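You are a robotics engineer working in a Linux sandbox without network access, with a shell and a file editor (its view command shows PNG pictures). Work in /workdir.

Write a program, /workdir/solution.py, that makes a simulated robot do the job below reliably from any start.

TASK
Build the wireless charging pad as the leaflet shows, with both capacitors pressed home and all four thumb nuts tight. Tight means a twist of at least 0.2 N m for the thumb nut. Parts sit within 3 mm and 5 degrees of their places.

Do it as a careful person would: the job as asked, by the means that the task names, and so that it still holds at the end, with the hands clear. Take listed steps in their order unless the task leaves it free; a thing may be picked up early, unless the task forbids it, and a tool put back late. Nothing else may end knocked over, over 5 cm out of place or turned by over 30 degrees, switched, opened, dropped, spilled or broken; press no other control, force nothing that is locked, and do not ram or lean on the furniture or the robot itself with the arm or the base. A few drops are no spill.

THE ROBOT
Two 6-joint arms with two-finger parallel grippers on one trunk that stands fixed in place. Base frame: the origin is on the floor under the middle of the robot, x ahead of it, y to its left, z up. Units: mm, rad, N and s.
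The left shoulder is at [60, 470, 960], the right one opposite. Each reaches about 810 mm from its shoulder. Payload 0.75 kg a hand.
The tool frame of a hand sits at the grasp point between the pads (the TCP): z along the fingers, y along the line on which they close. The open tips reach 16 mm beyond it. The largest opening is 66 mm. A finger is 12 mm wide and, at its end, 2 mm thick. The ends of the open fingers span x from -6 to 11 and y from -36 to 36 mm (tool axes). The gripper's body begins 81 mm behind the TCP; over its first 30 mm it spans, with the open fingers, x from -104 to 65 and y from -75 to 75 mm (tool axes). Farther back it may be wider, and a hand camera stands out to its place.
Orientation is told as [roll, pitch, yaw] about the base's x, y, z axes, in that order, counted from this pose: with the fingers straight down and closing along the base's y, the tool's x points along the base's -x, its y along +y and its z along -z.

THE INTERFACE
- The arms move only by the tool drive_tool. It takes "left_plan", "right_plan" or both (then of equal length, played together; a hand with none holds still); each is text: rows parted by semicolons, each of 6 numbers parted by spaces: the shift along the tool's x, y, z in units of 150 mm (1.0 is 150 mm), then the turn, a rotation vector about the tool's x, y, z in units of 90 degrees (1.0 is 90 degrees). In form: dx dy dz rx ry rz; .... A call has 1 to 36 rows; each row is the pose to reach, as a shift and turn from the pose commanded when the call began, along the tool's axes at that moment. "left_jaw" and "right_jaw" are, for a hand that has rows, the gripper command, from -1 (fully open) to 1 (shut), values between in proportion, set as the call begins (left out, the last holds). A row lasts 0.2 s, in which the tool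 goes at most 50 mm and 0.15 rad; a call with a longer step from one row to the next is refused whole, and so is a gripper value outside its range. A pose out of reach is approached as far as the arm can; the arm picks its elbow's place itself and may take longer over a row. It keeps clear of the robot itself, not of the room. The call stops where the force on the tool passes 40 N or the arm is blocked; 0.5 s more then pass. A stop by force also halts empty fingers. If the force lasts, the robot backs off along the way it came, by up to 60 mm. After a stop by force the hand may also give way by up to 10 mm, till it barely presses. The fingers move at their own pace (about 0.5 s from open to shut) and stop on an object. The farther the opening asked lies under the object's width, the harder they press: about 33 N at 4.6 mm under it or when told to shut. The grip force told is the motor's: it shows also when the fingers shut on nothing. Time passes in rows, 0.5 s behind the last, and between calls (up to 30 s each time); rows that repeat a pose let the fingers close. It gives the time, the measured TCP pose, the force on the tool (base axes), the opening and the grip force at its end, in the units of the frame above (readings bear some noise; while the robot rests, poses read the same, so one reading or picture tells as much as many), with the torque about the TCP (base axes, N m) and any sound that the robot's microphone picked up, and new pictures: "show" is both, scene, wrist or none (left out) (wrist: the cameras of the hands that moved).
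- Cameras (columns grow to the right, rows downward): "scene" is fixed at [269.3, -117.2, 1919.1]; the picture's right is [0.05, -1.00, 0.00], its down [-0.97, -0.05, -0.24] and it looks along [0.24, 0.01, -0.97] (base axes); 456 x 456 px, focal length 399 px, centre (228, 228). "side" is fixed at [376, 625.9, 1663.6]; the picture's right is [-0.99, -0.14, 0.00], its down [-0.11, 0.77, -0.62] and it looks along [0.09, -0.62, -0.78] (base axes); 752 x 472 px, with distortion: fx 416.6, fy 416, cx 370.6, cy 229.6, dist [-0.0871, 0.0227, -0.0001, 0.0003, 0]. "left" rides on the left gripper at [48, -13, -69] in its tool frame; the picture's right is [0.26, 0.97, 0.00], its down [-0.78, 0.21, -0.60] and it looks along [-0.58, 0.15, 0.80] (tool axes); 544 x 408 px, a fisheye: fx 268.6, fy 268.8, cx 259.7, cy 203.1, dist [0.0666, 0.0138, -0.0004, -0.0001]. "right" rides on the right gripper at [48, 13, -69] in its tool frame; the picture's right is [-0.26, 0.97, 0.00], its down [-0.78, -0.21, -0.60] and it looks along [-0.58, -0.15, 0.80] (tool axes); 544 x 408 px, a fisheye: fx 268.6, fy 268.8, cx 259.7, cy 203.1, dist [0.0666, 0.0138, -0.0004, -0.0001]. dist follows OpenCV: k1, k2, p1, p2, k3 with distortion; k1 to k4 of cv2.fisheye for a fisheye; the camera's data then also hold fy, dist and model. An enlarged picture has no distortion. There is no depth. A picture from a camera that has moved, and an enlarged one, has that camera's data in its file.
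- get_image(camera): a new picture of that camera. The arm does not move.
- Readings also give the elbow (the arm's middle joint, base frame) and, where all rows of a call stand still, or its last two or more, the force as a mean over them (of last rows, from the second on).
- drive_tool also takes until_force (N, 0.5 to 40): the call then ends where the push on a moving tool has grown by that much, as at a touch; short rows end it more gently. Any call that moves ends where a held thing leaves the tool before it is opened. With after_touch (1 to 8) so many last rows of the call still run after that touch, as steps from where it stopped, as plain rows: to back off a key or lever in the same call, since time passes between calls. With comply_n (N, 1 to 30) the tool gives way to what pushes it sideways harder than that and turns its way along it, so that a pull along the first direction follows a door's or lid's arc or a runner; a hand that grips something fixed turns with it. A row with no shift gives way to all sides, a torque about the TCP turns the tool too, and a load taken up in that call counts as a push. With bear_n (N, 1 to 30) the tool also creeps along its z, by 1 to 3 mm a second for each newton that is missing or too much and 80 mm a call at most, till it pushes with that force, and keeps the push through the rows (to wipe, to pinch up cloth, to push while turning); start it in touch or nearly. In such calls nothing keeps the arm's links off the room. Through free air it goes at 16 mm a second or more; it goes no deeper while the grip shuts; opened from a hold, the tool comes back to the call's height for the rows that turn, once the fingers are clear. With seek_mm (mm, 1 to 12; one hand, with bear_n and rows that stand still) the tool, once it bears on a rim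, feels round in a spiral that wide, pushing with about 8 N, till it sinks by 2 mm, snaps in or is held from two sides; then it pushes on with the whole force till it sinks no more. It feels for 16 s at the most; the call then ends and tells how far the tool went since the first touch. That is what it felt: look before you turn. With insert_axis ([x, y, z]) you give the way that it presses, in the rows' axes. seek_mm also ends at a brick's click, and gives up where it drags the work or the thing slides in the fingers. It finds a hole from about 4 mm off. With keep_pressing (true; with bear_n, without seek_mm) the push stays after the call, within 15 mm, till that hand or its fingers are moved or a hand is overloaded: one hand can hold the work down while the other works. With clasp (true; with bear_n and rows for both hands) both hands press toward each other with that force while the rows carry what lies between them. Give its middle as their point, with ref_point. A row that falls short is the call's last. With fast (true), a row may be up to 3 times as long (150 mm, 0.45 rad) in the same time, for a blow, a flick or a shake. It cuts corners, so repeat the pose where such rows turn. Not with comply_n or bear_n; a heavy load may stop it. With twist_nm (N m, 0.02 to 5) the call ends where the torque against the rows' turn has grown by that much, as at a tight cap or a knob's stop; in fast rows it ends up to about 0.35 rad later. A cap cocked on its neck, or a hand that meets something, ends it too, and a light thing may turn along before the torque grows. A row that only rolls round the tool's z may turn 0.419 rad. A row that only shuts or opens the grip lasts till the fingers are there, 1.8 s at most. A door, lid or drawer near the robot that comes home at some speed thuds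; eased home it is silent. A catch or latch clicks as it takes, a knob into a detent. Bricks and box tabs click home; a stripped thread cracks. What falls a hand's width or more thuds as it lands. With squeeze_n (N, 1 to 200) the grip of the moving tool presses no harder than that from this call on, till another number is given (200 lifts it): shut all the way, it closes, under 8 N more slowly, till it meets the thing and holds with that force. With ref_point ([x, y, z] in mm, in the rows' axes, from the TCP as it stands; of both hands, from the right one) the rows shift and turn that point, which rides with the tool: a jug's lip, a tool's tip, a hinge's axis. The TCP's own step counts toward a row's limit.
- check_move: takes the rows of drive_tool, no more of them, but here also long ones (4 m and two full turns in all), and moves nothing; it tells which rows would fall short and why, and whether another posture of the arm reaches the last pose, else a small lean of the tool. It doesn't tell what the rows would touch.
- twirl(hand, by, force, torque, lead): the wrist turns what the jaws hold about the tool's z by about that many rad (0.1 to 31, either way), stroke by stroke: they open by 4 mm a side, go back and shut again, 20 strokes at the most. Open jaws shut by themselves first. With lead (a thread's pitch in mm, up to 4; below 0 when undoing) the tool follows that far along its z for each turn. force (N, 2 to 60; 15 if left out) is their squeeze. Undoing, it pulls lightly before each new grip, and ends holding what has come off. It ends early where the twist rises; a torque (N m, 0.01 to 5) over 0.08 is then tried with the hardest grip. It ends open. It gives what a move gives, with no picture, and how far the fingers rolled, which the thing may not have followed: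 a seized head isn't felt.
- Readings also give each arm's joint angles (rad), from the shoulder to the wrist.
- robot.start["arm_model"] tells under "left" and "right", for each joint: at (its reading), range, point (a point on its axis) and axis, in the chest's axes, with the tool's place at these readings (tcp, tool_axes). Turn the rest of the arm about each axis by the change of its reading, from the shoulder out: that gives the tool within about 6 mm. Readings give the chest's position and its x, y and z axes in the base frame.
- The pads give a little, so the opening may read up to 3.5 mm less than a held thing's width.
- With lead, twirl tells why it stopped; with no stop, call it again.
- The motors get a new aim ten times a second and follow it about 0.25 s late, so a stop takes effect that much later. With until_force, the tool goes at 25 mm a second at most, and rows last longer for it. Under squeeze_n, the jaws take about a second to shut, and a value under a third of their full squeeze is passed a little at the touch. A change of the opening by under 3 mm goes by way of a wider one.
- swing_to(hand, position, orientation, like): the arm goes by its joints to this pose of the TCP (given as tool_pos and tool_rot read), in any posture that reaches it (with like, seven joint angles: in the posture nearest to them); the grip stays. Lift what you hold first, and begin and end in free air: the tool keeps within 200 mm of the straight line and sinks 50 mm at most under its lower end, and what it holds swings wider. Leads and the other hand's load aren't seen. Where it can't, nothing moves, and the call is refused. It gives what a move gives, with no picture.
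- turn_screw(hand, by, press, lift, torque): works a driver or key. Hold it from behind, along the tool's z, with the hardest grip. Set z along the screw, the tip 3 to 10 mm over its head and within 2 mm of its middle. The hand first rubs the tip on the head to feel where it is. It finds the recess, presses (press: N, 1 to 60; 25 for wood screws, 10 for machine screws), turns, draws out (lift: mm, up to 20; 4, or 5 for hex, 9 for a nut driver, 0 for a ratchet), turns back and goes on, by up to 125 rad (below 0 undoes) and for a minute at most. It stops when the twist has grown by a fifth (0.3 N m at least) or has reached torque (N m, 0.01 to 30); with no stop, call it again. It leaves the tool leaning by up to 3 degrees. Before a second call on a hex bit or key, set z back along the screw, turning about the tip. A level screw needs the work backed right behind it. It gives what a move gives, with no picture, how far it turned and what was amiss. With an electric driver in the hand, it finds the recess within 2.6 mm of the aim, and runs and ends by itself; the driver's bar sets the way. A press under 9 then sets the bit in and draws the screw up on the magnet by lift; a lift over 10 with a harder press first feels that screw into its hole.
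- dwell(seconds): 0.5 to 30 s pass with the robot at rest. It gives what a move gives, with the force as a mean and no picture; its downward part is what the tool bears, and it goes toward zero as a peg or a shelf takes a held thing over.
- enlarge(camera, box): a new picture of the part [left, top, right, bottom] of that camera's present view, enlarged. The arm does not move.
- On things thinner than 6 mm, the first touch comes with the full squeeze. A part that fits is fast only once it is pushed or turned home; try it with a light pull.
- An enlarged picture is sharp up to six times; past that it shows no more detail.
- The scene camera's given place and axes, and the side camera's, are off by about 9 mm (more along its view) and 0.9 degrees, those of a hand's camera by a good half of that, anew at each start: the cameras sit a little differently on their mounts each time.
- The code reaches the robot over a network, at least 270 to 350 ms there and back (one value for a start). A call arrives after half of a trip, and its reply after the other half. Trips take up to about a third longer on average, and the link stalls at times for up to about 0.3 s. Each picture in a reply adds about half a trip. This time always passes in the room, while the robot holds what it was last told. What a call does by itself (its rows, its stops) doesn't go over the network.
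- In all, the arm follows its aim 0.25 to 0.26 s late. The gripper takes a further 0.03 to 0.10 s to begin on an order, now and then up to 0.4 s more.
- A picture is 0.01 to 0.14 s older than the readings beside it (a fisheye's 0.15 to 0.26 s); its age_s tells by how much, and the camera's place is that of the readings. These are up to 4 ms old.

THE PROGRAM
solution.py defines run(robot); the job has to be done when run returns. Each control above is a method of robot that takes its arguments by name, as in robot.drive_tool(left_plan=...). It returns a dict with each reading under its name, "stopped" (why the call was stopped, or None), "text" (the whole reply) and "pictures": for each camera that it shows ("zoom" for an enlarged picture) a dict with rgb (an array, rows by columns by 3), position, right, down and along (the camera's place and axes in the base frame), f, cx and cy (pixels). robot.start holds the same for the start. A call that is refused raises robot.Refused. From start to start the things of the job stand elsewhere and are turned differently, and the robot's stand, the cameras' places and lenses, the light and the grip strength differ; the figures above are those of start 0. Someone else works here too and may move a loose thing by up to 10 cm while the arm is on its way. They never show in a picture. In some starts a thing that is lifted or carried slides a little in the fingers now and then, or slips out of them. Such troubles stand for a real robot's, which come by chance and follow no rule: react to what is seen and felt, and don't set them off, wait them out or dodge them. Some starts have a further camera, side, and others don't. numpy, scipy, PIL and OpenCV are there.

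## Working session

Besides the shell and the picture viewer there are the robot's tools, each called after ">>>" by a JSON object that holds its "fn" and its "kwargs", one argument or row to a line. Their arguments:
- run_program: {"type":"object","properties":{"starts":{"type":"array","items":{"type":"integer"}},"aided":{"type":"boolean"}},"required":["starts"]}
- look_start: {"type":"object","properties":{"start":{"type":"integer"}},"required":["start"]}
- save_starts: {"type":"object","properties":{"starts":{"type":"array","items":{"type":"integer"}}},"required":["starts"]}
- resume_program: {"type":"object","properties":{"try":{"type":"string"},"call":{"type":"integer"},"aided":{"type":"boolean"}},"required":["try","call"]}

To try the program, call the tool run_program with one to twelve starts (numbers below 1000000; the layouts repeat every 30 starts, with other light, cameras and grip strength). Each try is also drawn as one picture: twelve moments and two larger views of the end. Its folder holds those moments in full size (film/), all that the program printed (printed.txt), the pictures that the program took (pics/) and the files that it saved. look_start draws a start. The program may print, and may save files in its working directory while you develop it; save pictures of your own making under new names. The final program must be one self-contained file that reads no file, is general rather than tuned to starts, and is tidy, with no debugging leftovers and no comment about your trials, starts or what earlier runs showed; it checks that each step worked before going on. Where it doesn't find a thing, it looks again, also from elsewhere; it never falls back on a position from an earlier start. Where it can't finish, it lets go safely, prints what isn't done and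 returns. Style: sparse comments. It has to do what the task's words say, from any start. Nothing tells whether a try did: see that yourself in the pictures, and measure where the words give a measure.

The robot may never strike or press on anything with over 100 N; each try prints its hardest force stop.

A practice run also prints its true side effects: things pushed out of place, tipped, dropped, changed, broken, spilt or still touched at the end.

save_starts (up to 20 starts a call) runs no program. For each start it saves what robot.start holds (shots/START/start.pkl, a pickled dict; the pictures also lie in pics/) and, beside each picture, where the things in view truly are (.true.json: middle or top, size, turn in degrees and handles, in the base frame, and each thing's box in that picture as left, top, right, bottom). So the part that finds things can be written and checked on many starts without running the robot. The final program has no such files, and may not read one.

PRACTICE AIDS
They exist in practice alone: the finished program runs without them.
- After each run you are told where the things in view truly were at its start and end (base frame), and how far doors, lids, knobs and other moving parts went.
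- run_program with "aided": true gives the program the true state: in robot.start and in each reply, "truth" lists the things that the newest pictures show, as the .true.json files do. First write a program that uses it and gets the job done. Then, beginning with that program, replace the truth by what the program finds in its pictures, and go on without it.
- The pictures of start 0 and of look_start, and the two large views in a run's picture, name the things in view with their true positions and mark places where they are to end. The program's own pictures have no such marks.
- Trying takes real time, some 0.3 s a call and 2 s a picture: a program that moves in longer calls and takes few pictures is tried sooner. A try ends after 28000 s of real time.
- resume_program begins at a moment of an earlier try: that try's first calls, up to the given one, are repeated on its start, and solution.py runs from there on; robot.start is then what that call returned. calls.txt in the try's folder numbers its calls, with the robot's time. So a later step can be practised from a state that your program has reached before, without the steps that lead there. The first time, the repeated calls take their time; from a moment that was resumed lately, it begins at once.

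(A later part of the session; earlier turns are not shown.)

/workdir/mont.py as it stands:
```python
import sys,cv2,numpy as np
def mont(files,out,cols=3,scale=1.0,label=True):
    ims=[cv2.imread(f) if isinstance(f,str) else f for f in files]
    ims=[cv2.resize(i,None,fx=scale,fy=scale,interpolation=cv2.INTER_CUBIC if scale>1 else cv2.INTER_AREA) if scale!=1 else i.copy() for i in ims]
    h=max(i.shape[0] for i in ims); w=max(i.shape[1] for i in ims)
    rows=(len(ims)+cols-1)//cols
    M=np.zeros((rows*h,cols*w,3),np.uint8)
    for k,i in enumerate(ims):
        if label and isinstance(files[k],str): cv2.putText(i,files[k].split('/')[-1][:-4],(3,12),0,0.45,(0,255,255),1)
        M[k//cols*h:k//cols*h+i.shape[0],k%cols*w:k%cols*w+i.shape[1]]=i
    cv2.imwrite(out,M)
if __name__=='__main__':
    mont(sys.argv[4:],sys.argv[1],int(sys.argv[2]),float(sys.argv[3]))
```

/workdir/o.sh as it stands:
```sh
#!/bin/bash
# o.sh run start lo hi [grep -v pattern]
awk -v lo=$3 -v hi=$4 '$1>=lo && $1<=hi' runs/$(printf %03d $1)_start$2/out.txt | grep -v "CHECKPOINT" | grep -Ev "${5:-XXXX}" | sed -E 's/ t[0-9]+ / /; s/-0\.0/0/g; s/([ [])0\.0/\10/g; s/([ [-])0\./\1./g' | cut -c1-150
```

```bash
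cd /workdir && for a in "6 105 117" "9 112 123" "22 72 81" "5 142 151" "13 80 91" "13 124 134"; do set -- $a; echo "== $1"; ./o.sh 23 $1 $2 $3 'base|home|press|routes|shut|reached'; done; cat sn.py
```

```text
== 6
105 refit capacitor .77 252 True [-.8 0 -.3 -.1 .1 -.6]
105 carry capacitor l(472,332,754 t90) w42 l45 q1.87 g9 -> l(575,53,773 t0) w42 l45 q0.84 g9 seat
107 refit capacitor .78 240 True [1.4 .1 .1 0 -.1 -.2]
110 held .72/0.43 246 px 5.5 NEW [-1.8 .1 -.2 -.3 -2.4 -.1] w 40.9
112 held .79/0.68 171 px 1.0  [0 .1 -.1 -.2 -1.7 -.1] w 40.9
113 held .79/0.68 172 px 1.7  [.2 -.1 -.9 -.1 -3.0 -.2] w 40.9
113 lined up [0 0] [1.5 -.8 13.7 -.4 -.2 0]
114 held .81/0.67 172 px 1.3 NEW [.1 0 -.4 -.2 -2.3 -.1] w 40.9
114 lined up [0 0] [-.7 .2 11.1 -.3 -2.2 .2]
115 held .81/0.80 172 px .2  [.1 0 -.1 0 0 0] w 40.9
115 lined up [0 0] [1.3 .2 9.7 -.1 .1 0]
116 held .83/0.81 171 px .5  [0 -.1 -.2 0 -.7 -.1] w 40.9
116 lined up [0 0] [.7 -.7 11.1 .1 -.4 -.2]
== 9
112 refit capacitor .87 293 True [1.5 .2 -.1 .1 -.1 -.1]
112 carry capacitor l(374,291,755 t90) w42 l45 q2.02 g5 -> l(507,16,773 t0) w42 l45 q0.92 g9 seat
113 refit capacitor .75 233 True [1.8 .4 0 0 0 -.1]
117 held .83/0.29 246 px 3.8 NEW [-1.6 .2 .1 -.2 -2.4 0] w 41.0
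119 held .79/0.27 154 px 6.9 NEW [-4.0 -.2 2.5 -.2 -3.2 .1] w 41.0
120 held .78/0.78 154 px .3  [-.1 0 .3 0 .4 0] w 41.0
120 lined up [0 0] [1.5 -2.6 14.0 -.5 -.4 -.1]
121 held .79/0.78 153 px .2  [-.1 0 .2 -.1 .2 0] w 41.0
121 lined up [0 0] [.4 -1.0 12.4 -.2 -.2 -.2]
122 held .75/0.71 154 px .8  [-.2 0 -.1 -.1 -1.1 -.1] w 41.0
122 lined up [0 0] [0 -.3 10.5 -.2 0 .2]
== 22
72 refit capacitor .88 304 True [.5 1.0 -.1 .1 -.1 .1]
72 carry capacitor l(425,219,755 t90) w42 l45 q1.66 g9 -> l(527,75,773 t0) w42 l45 q1.12 g9 seat
73 refit capacitor .70 241 True [1.5 .5 0 0 0 0]
76 held .78/0.44 251 px 2.3 NEW [-.7 0 -.3 -.1 -1.1 0] w 40.9
76 skew [0 1.2] [0 0 0 .6 -1.0 0]
78 held .86/0.67 175 px 1.9 NEW [.2 -.1 -.8 -.3 -4.0 .1] w 40.9
79 held .84/0.84 176 px .5  [-.1 0 -.1 -.2 -.8 -.1] w 40.9
79 lined up [0 0] [1.2 -1.0 10.3 -.1 0 -.2]
80 held .79/0.76 175 px .8  [-.1 0 -.2 -.2 -1.2 -.1] w 40.9
80 lined up [0 0] [.7 -.6 10.2 -.1 .1 .1]
== 5
142 refit capacitor .81 254 True [.4 .8 0 .1 .1 .2]
142 carry capacitor r(425,-276,755 t90) w42 l45 q1.70 g9 -> r(531,-49,773 t0) w42 l45 q1.08 g9 seat
144 refit capacitor .89 260 True [.1 -.1 -.2 .2 .1 .1]
147 held .86/0.79 244 px .8 NEW [-.1 0 .2 0 -1.3 .1] w 40.9
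147 skew [.2 1.3] [-.1 0 .2 -.9 -.9 0]
149 held .83/0.70 169 px 1.4 NEW [.2 0 -.9 -.1 -2.5 .1] w 40.9
150 held .80/0.81 169 px .4  [.1 0 -.1 0 .1 .2] w 40.9
150 lined up [0 0] [.5 .2 11.1 .1 0 .1]
== 13
80 carry capacitor l(573,430,766 t4) w42 l33 q1.58 g9 -> l(573,83,773 t0) w42 l30 q0.71 g9 seat
82 refit capacitor .81 400 False [0 -.4 .5 -2.1 1.9 -.9]
85 held .86/0.82 124 px 1.3 NEW [.1 -.1 -.7 .3 -1.1 .1] w 40.7
85 skew [-.8 1.2] [.2 .1 -.6 .4 -.9 0]
87 held .81/0.80 124 px .4  [-.1 0 .1 .1 -.3 .2] w 40.7
88 held .78/0.50 124 px 4.6 NEW [-2.6 -.1 3.8 0 -4.3 .1] w 40.7
88 lined up [0 0] [1.6 .7 8.7 -.4 4.0 .1]
89 held .84/0.81 124 px 1.5  [.2 -.1 .4 .1 1.5 .1] w 40.7
89 lined up [0 0] [1.7 -.5 13.2 -.2 -.4 -.1]
90 held .83/0.81 124 px 1.4  [.2 -.1 .3 .1 1.4 .1] w 40.7
90 lined up [0 0] [.2 -.5 10.6 -.2 -.1 .1]
== 13
124 refit capacitor .88 241 True [-.9 .7 -.4 0 -.1 0]
124 carry capacitor r(424,-406,749 t90) w42 l45 q2.06 g9 -> r(583,-36,773 t0) w42 l45 q0.73 g9 seat
126 refit capacitor .89 248 True [.8 .3 -.1 .1 0 .2]
129 held .86/0.39 238 px 1.9 NEW [.6 0 .3 .1 -1.1 0] w 40.7
129 skew [0 1.2] [0 0 0 -.7 -.8 0]
131 held .79/0.42 173 px 12.7 NEW [3.7 .1 2.9 0 .1 .1] w 40.7
132 held .79/0.79 173 px 0  [0 0 0 -.1 0 0] w 40.7
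132 lined up [0 0] [.9 .2 13.0 .4 -.1 -.2]
133 held .78/0.78 173 px .1  [0 0 0 -.1 0 0] w 40.7
133 lined up [0 0] [.9 .4 13.7 .2 -.4 -.1]
import sys,glob,cv2,numpy as np
from mont import mont
# sn.py size cols run:pattern ...
size,cols=int(sys.argv[1]),int(sys.argv[2]); ims=[]
for a in sys.argv[3:]:
    run,pats=a.split(':'); r,s=run.split('_')
    for pat in pats.split(','):
        if '-' in pat:
            lo,rest=pat.split('-'); hi=''.join(c for c in rest if c.isdigit()); nm=rest[len(hi):]
            fs=[f for f in sorted(glob.glob(f'runs/{int(r):03d}_start{s}/snaps/*_{nm}*.jpg')) if int(lo)<=int(f.split('/')[-1][:4])<=int(hi)]
        else:
            n=''.join(c for c in pat if c.isdigit()); nm=pat[len(n):]
            fs=sorted(glob.glob(f'runs/{int(r):03d}_start{s}/snaps/{("%04d"%int(n)) if n else "*"}_{nm}*.jpg'))
        for f in fs:
            im=cv2.imread(f); k=size/im.shape[1]; im=cv2.resize(im,None,fx=k,fy=k,interpolation=cv2.INTER_AREA if k<1 else cv2.INTER_CUBIC)
            cv2.putText(im,s+' '+f.split('/')[-1].lstrip('0').rsplit('_',1)[0],(2,12),0,.42,(0,255,255),1); ims.append(im)
mont(ims,'v/a.png',cols)
```

```bash
cd /workdir && python3 sn.py 330 4 23_5:115h,117h,147h,149h 23_6:110h,114h 23_9:117h,119h 23_22:76h,78h 23_13:129h,131h
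```

```text
(no output)
```

View /workdir/v/a.png

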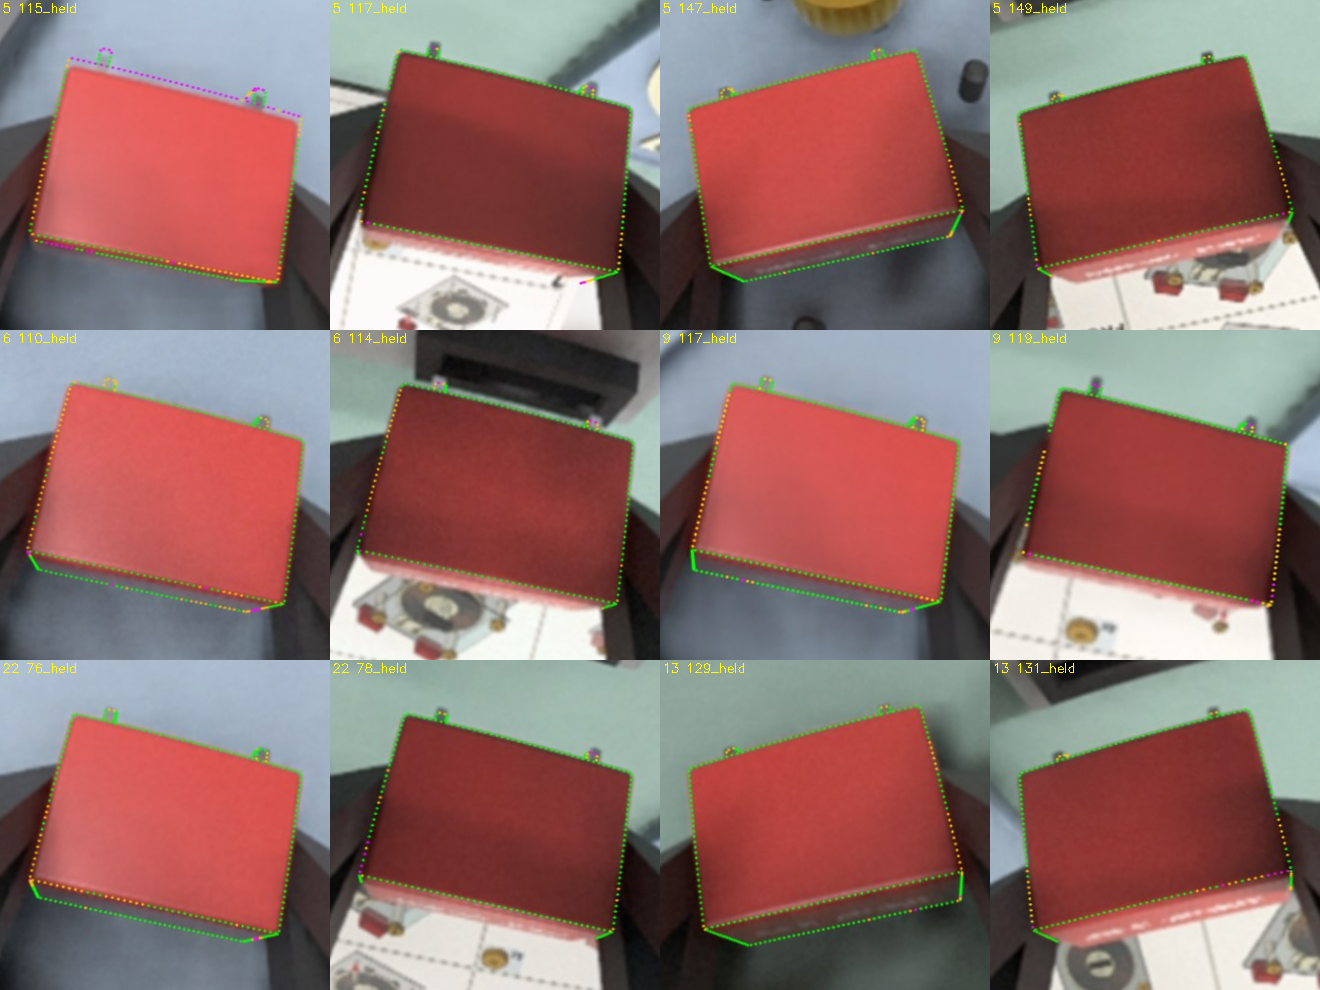

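```bash
cd /workdir && wc -l src/*.py && cat build.sh && cat src/10_arm.py
```

```text
   369 src/10_arm.py
   291 src/20_sight.py
   142 src/30_parts.py
    62 src/35_relief.py
    87 src/40_find.py
   240 src/45_detect.py
   155 src/50_plan.py
   122 src/55_bench.py
   222 src/60_job.py
   467 src/70_work.py
    95 src/dev.py
  2252 total
#!/bin/bash
# dev build: build.sh ['extra python line' | file ...]
cd /workdir; cat src/[1-9]*.py src/dev.py > solution.py
for x in "$@"; do if [ -f "$x" ]; then cat "$x"; else echo "$x"; fi >> solution.py; done
python3 -m py_compile solution.py
"""Builds the wireless charging pad. Units: mm, rad, N."""
import copy
import itertools

import cv2
import numpy as np
from scipy import ndimage
from scipy.optimize import least_squares, linear_sum_assignment
from scipy.spatial.transform import Rotation

PI = np.pi
DEG = PI / 180
UP = np.array([0., 0., 1.])
BENCH = 740.


class Trouble(Exception):
    """A step did not work out."""


class Stopped(Trouble):
    """The robot ended a move early."""


# ---------------------------------------------------------------- rigid motions

def rot_x(a):
    c, s = np.cos(a), np.sin(a)
    return np.array([[1, 0, 0], [0, c, -s], [0, s, c]])


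def rot_y(a):
    c, s = np.cos(a), np.sin(a)
    return np.array([[c, 0, s], [0, 1, 0], [-s, 0, c]])


def rot_z(a):
    c, s = np.cos(a), np.sin(a)
    return np.array([[c, -s, 0], [s, c, 0], [0, 0, 1]])


def rot_exp(v):
    return cv2.Rodrigues(np.array(v, float))[0]


def rot_log(R):
    v = np.array([R[2, 1] - R[1, 2], R[0, 2] - R[2, 0], R[1, 0] - R[0, 1]]) / 2
    sine, cosine = norm(v), (R[0, 0] + R[1, 1] + R[2, 2] - 1) / 2
    if cosine < -.9:
        return Rotation.from_matrix(R[:3, :3]).as_rotvec()
    return v * (np.arctan2(sine, cosine) / sine if sine > 1e-9 else 1)


def pose(p=(0, 0, 0), R=None):
    T = np.eye(4)
    T[:3, 3] = p
    if R is not None:
        T[:3, :3] = R
    return T


def flat(x, y, z, yaw=0.):
    return pose((x, y, z), rot_z(yaw))


def inv(T):
    return pose(-T[:3, :3].T @ T[:3, 3], T[:3, :3].T)


def apply(T, P):
    return np.asarray(P, float) @ T[:3, :3].T + T[:3, 3]


def shifted(T, d):
    return pose(T[:3, 3] + d, T[:3, :3])


def raised(T, dz):
    return shifted(T, UP * dz)


def nudged(T, step):
    return pose(T[:3, 3] + step[:3], rot_exp(step[3:]) @ T[:3, :3])


def difference(T, start):
    return np.r_[T[:3, 3] - start[:3, 3], rot_log(T @ inv(start))]


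def mean_pose(poses):
    return nudged(poses[0], np.mean([difference(T, poses[0]) for T in poses], 0))


def yaw_of(T):
    return np.arctan2(T[1, 0], T[0, 0])


def tilt_of(T):
    return np.arccos(np.clip(T[2, 2], -1, 1))


def wrap(a, period=2 * PI):
    return (a + period / 2) % period - period / 2


def norm(v):
    return float(np.linalg.norm(v))


def unit(v):
    return v / np.maximum(np.linalg.norm(v, axis=-1, keepdims=True), 1e-9)


def span(low, high, spacing):
    return np.linspace(low, high, int(np.ceil((high - low) / spacing)) + 1)


def gap(A, B):
    return norm(A[:2, 3] - B[:2, 3])


def alike(A, B, shift, turn):
    miss = difference(A, B)
    return norm(miss[:3]) < shift and norm(miss[3:]) < turn


def about(point, R):
    return pose(point - R @ point, R)


# ---------------------------------------------------------------- arm kinematics

SHOULDER = {'left': np.array([60., 470., 960.]), 'right': np.array([60., -470., 960.])}
UPPER, FORE, HAND = 305.85, 300., 199.7
DOWN = np.diag([-1., 1., -1.])
FLANGE = np.array([[0., 0., 1.], [0., 1., 0.], [-1., 0., 0.]])
STIFFNESS = np.array([65., 200., 120., 30., 32., 7.]) * 1000


def chain(side, q):
    """The tool's pose, and a point on each joint's axis with that axis."""
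    A0 = rot_z(q[0])
    A1 = A0 @ rot_y(q[1])
    A2 = A1 @ rot_y(q[2])
    A3 = A2 @ rot_x(q[3])
    A4 = A3 @ rot_y(q[4])
    s = SHOULDER[side]
    e = s + UPPER * A1[:, 0]
    w = e + FORE * A2[:, 0]
    T = pose(w + HAND * A4[:, 0], A4 @ rot_x(q[5]) @ FLANGE)
    return T, np.array([s, s, e, w, w, w]), np.array([UP, A0[:, 1], A0[:, 1], A2[:, 0], A3[:, 1], A4[:, 0]])


def fk(side, q):
    return chain(side, q)[0]


def jacobian(side, q):
    T, points, axes = chain(side, q)
    return np.vstack([np.cross(axes, T[:3, 3] - points).T, axes.T])


def ik(side, T):
    """The joint angles for a pose of the tool, or for an array of poses."""
    x, y, z = np.moveaxis(T[..., :3, 3] - HAND * T[..., :3, 2] - SHOULDER[side], -1, 0)
    bend = np.arccos(np.clip((x * x + y * y + z * z - UPPER ** 2 - FORE ** 2) / (2 * UPPER * FORE), -1, 1))
    waist = np.arctan2(y, x)
    lift = -np.arctan2(z, np.hypot(x, y)) - np.arctan2(FORE * np.sin(bend), UPPER + FORE * np.cos(bend))
    cw, sw, cp, sp = np.cos(waist), np.sin(waist), np.cos(lift + bend), np.sin(lift + bend)
    forearm = np.stack([cw * cp, sw * cp, -sp, -sw, cw, 0 * cw, cw * sp, sw * sp, cp], -1).reshape(np.shape(x) + (3, 3))
    M = forearm @ T[..., :3, :3] @ FLANGE.T
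    return np.stack([waist, lift, bend, np.arctan2(M[..., 1, 0], -M[..., 2, 0]),
                     np.arccos(np.clip(M[..., 0, 0], -1, 1)), np.arctan2(M[..., 0, 1], M[..., 0, 2])], -1)


def tool_at(p, yaw=0., lean=0., cant=0.):
    """Fingers down, turned by yaw; lean swings the tips away from the camera's side, cant along the jaws."""
    return pose(p, rot_z(yaw) @ rot_y(-lean) @ rot_x(cant) @ DOWN)


def weight_on(side, q):
    """The arm's own weight as each joint bears it, in rough proportion."""
    T, _, axes = chain(side, q)
    hand = axes @ np.cross(T[:3, 2], -UP)
    a, b = np.cos(q[1]), np.cos(q[1] + q[2])
    return np.array([0, .65 * a + .34 * b + .12 * hand[1], b, hand[3], hand[4], 0])


def between(side, A, B):
    """A straight way from A to B on which the wrist rolls within its range."""
    def split(T):
        q = ik(side, T)
        M = rot_z(-q[0]) @ T[:3, :3] @ DOWN
        axis = np.cross(UP, M[:, 2])
        swing = unit(axis) * tilt_of(M)
        roll = yaw_of(rot_exp(-swing) @ M)
        roll += 2 * PI * np.round((-q[5] - roll) / (2 * PI))
        return np.r_[T[:3, 3], swing, q[0], roll]

    a, b = split(A), split(B)

    def at(t):
        v = a + (b - a) * t
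        return pose(v[:3], rot_z(v[6]) @ rot_exp(v[3:6]) @ rot_z(v[7]) @ DOWN)

    turn = np.hypot(abs(b[6] + b[7] - a[6] - a[7]), norm(b[3:6] - a[3:6]) + abs(b[6] - a[6]) * max(norm(a[3:6]), norm(b[3:6])))
    return at, norm(b[:3] - a[:3]), turn


def way(side, A, B, step):
    """The poses of the rows from A to B; the last rows are short."""
    at, length, turn = between(side, A, B)
    steps, last = [], 2.5
    while sum(steps) < max(length, turn * step / .125, 1e-6):
        steps.append(min(last, step))
        last *= 2.2
    if len(steps) > 4:
        steps.append(steps[-1] / 3)
    return [at(t) for t in np.cumsum(steps[::-1]) / sum(steps)]


def within_reach(side, T):
    wrist = T[:3, 3] - HAND * T[:3, 2] - SHOULDER[side]
    return shifted(T, -unit(wrist) * max(norm(wrist) - 594, 0))


class Arm:
    """One soft arm. Its aims are set off by each joint's sag and friction, so that it stops where it is meant to."""

    SAG = np.array([0, 26., 11.9, 7.3, 7.3, 0]) / 1000
    PLAY = np.array([4.2, 13., 8.5, 2.4, 2., 4.8]) / 1000
    STILL = np.array([.5, .6, .8, 1.2, 1.5, 2.]) / 1000
    RUN_UP = np.array([18, 40, 30]) / 1000

    def __init__(self, robot, side):
        self.robot, self.side = robot, side
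        self.offset, self.root = np.zeros(6), np.eye(4)
        self.bias, self.clicked = {1: np.zeros(6), -1: np.zeros(6)}, False
        self.load, self.gain, self.mounts = 0., np.ones(3), []
        self.note(robot.start)
        self.mount = self.told_mount
        self.aim, self.synced, self.parked = self.read.copy(), False, False

    def note(self, reply):
        side = self.side
        self.reply = reply
        turn = Rotation.from_euler('xyz', reply[side + '_tool_rot']).as_matrix()
        self.read = pose(reply[side + '_tool_pos'], turn @ DOWN)
        self.width = float(reply[side + '_gripper_width'])
        heard = str(reply.get('heard'))
        self.clicked = ('snap' in heard or self.clicked) and 'pop' not in heard.split('snap')[-1]
        self.picture = (reply.get('pictures') or {}).get(side)
        if self.picture is not None:
            if len(self.mounts) < 10:
                self.mounts.append(inv(self.read) @ camera_pose(self.picture))
                self.told_mount = mean_pose(self.mounts)
            self.read = camera_pose(self.picture) @ inv(self.told_mount)
        self.q = ik(side, self.read)

    @property
    def tool(self):
        return self.root @ fk(self.side, self.q + self.offset)

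    def joints_for(self, T):
        return ik(self.side, inv(self.root) @ T) - self.offset

    def give(self, q, force):
        return jacobian(self.side, q)[:3].T @ force / STIFFNESS

    def aim_for(self, q, sense=0., push=0.):
        sag = self.SAG * weight_on(self.side, q) + self.give(q, -UP * self.load - push)
        return fk(self.side, q - sag + sense * self.PLAY)

    def senses(self, joints):
        """The way that each joint last went, row by row."""
        sense, turned = np.zeros(6), self.q
        for q in joints:
            moved = np.abs(q - turned) > self.STILL
            sense, turned = np.where(moved, np.sign(q - turned), sense), np.where(moved, q, turned)
            yield sense

    def aims_along(self, poses, push=0.):
        joints = self.joints_for(np.array(poses))
        return [self.aim_for(q, sense, push) for q, sense in zip(joints, self.senses(joints))]

    def rows_for(self, aims):
        rows = []
        for T in aims:
            D = inv(self.aim) @ T
            rows.append(' '.join('%.6f' % v for v in np.r_[D[:3, 3] / 150, rot_log(D) / (PI / 2)]))
        return '; '.join(rows)

    def sync(self):
        """Makes the commanded pose a known one. Needs free air."""
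        T = self.aim_for(self.q)
        turn = Rotation.from_matrix(T[:3, :3] @ DOWN).as_euler('xyz')
        self.note(self.robot.swing_to(hand=self.side, position=T[:3, 3].tolist(), orientation=turn.tolist()))
        self.aim, self.synced = T, True

    def drive(self, aims, jaw=None, look=False, **options):
        aims = close_steps(self.aim, aims + aims[-1:] * (1 + look), 147. if options.get('fast') else 49.)
        self.parked = False
        for k in range(0, len(aims), 36):
            rows = aims[k:k + 36]
            call = {self.side + '_plan': self.rows_for(rows), **options}
            if jaw is not None:
                call[self.side + '_jaw'] = float(np.clip(1 - jaw / 33, -1, 1))
            if look and k + 36 >= len(aims):
                call['show'] = 'wrist'
            self.note(self.robot.drive_tool(**call))
            self.aim = rows[-1]
            if self.reply['stopped']:
                self.aim, self.synced = self.read.copy(), False
                raise Stopped(self.reply['stopped'])
            if 'out of reach' in self.reply['text']:
                self.aim, self.synced = self.aim_for(self.q), False
                raise Trouble('the %s arm fell short' % self.side)

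    def follow(self, poses, push=0., **options):
        self.drive(self.aims_along(poses, push), **options)

    def move(self, goal, step=30., **options):
        self.follow(way(self.side, self.tool, goal, step), **options)

    def rise(self, height, **options):
        self.move(within_reach(self.side, raised(self.tool, height)), 15., **options)

    def home_in(self, goal, onward, **options):
        """Comes down on the goal by a run-up that leaves the joints set to sink so far onward,
        and learns by how much that misses."""
        low, q, high = (self.joints_for(raised(goal, z)) for z in (-onward, 0, 12))
        elbow, (_, points, axes) = 1 if low[2] > high[2] else -1, chain(self.side, high)
        slant = np.cross(points[3] - points[:3], axes[:3]).T @ (self.RUN_UP * (1, 1, elbow))
        run_up = [12 * UP + t * slant for t in (1, 1, 1, .75, .5, .25, 0)] + [8 * UP, 4 * UP, 0 * UP]
        *_, sense = self.senses(self.joints_for(np.array([shifted(goal, d) for d in run_up])))
        end = self.aim_for(q + self.bias[elbow], np.r_[1, 1, elbow, sense[3:]])
        clear = [raised(self.tool, z) for z in span(0, max(goal[2, 3] + 16 - self.tool[2, 3], 0), 8)[1:]]
        aims = self.aims_along(clear) if clear else []
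        self.drive(aims + close_steps((aims or [self.aim])[-1], [shifted(end, d) for d in run_up], 16.), **options)
        self.bias[elbow] = np.clip(self.bias[elbow] + .35 * np.clip(q - self.q, -.006, .006), -.01, .01)
        log('home', self.side[0], elbow, difference(self.tool, goal) * K, 'bias', self.bias[elbow] * 1000, 'q2 %.2f' % self.q[2])

    def sink(self, depth, **options):
        self.drive([raised(self.aim, -z) for z in span(0, depth, 4.5)[1:]], **options)

    def push_harder(self, force):
        self.drive([fk(self.side, ik(self.side, self.aim) + self.give(self.q, force))] * 2)

    def relax(self):
        self.drive([self.aim_for(self.q)])

    def set_jaws(self, opening, **options):
        self.drive([self.aim] * 3, jaw=opening, **options)


def close_steps(start, aims, longest=49.):
    """Splits rows that are longer than a row may be."""
    out = []
    for T in aims:
        d, w = T[:3, 3] - start[:3, 3], rot_log(T @ inv(start))
        n = int(max(norm(d), norm(w) * 333) / longest) + 1
        out += [pose(start[:3, 3] + d * k / n, rot_exp(w * k / n) @ start[:3, :3]) for k in range(1, n)] + [T]
        start = T
    return out


def camera_pose(picture):
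    axes = np.array([picture['right'], picture['down'], picture['along']], float).T
    return pose(picture['position'], Rotation.from_matrix(axes).as_matrix())
```

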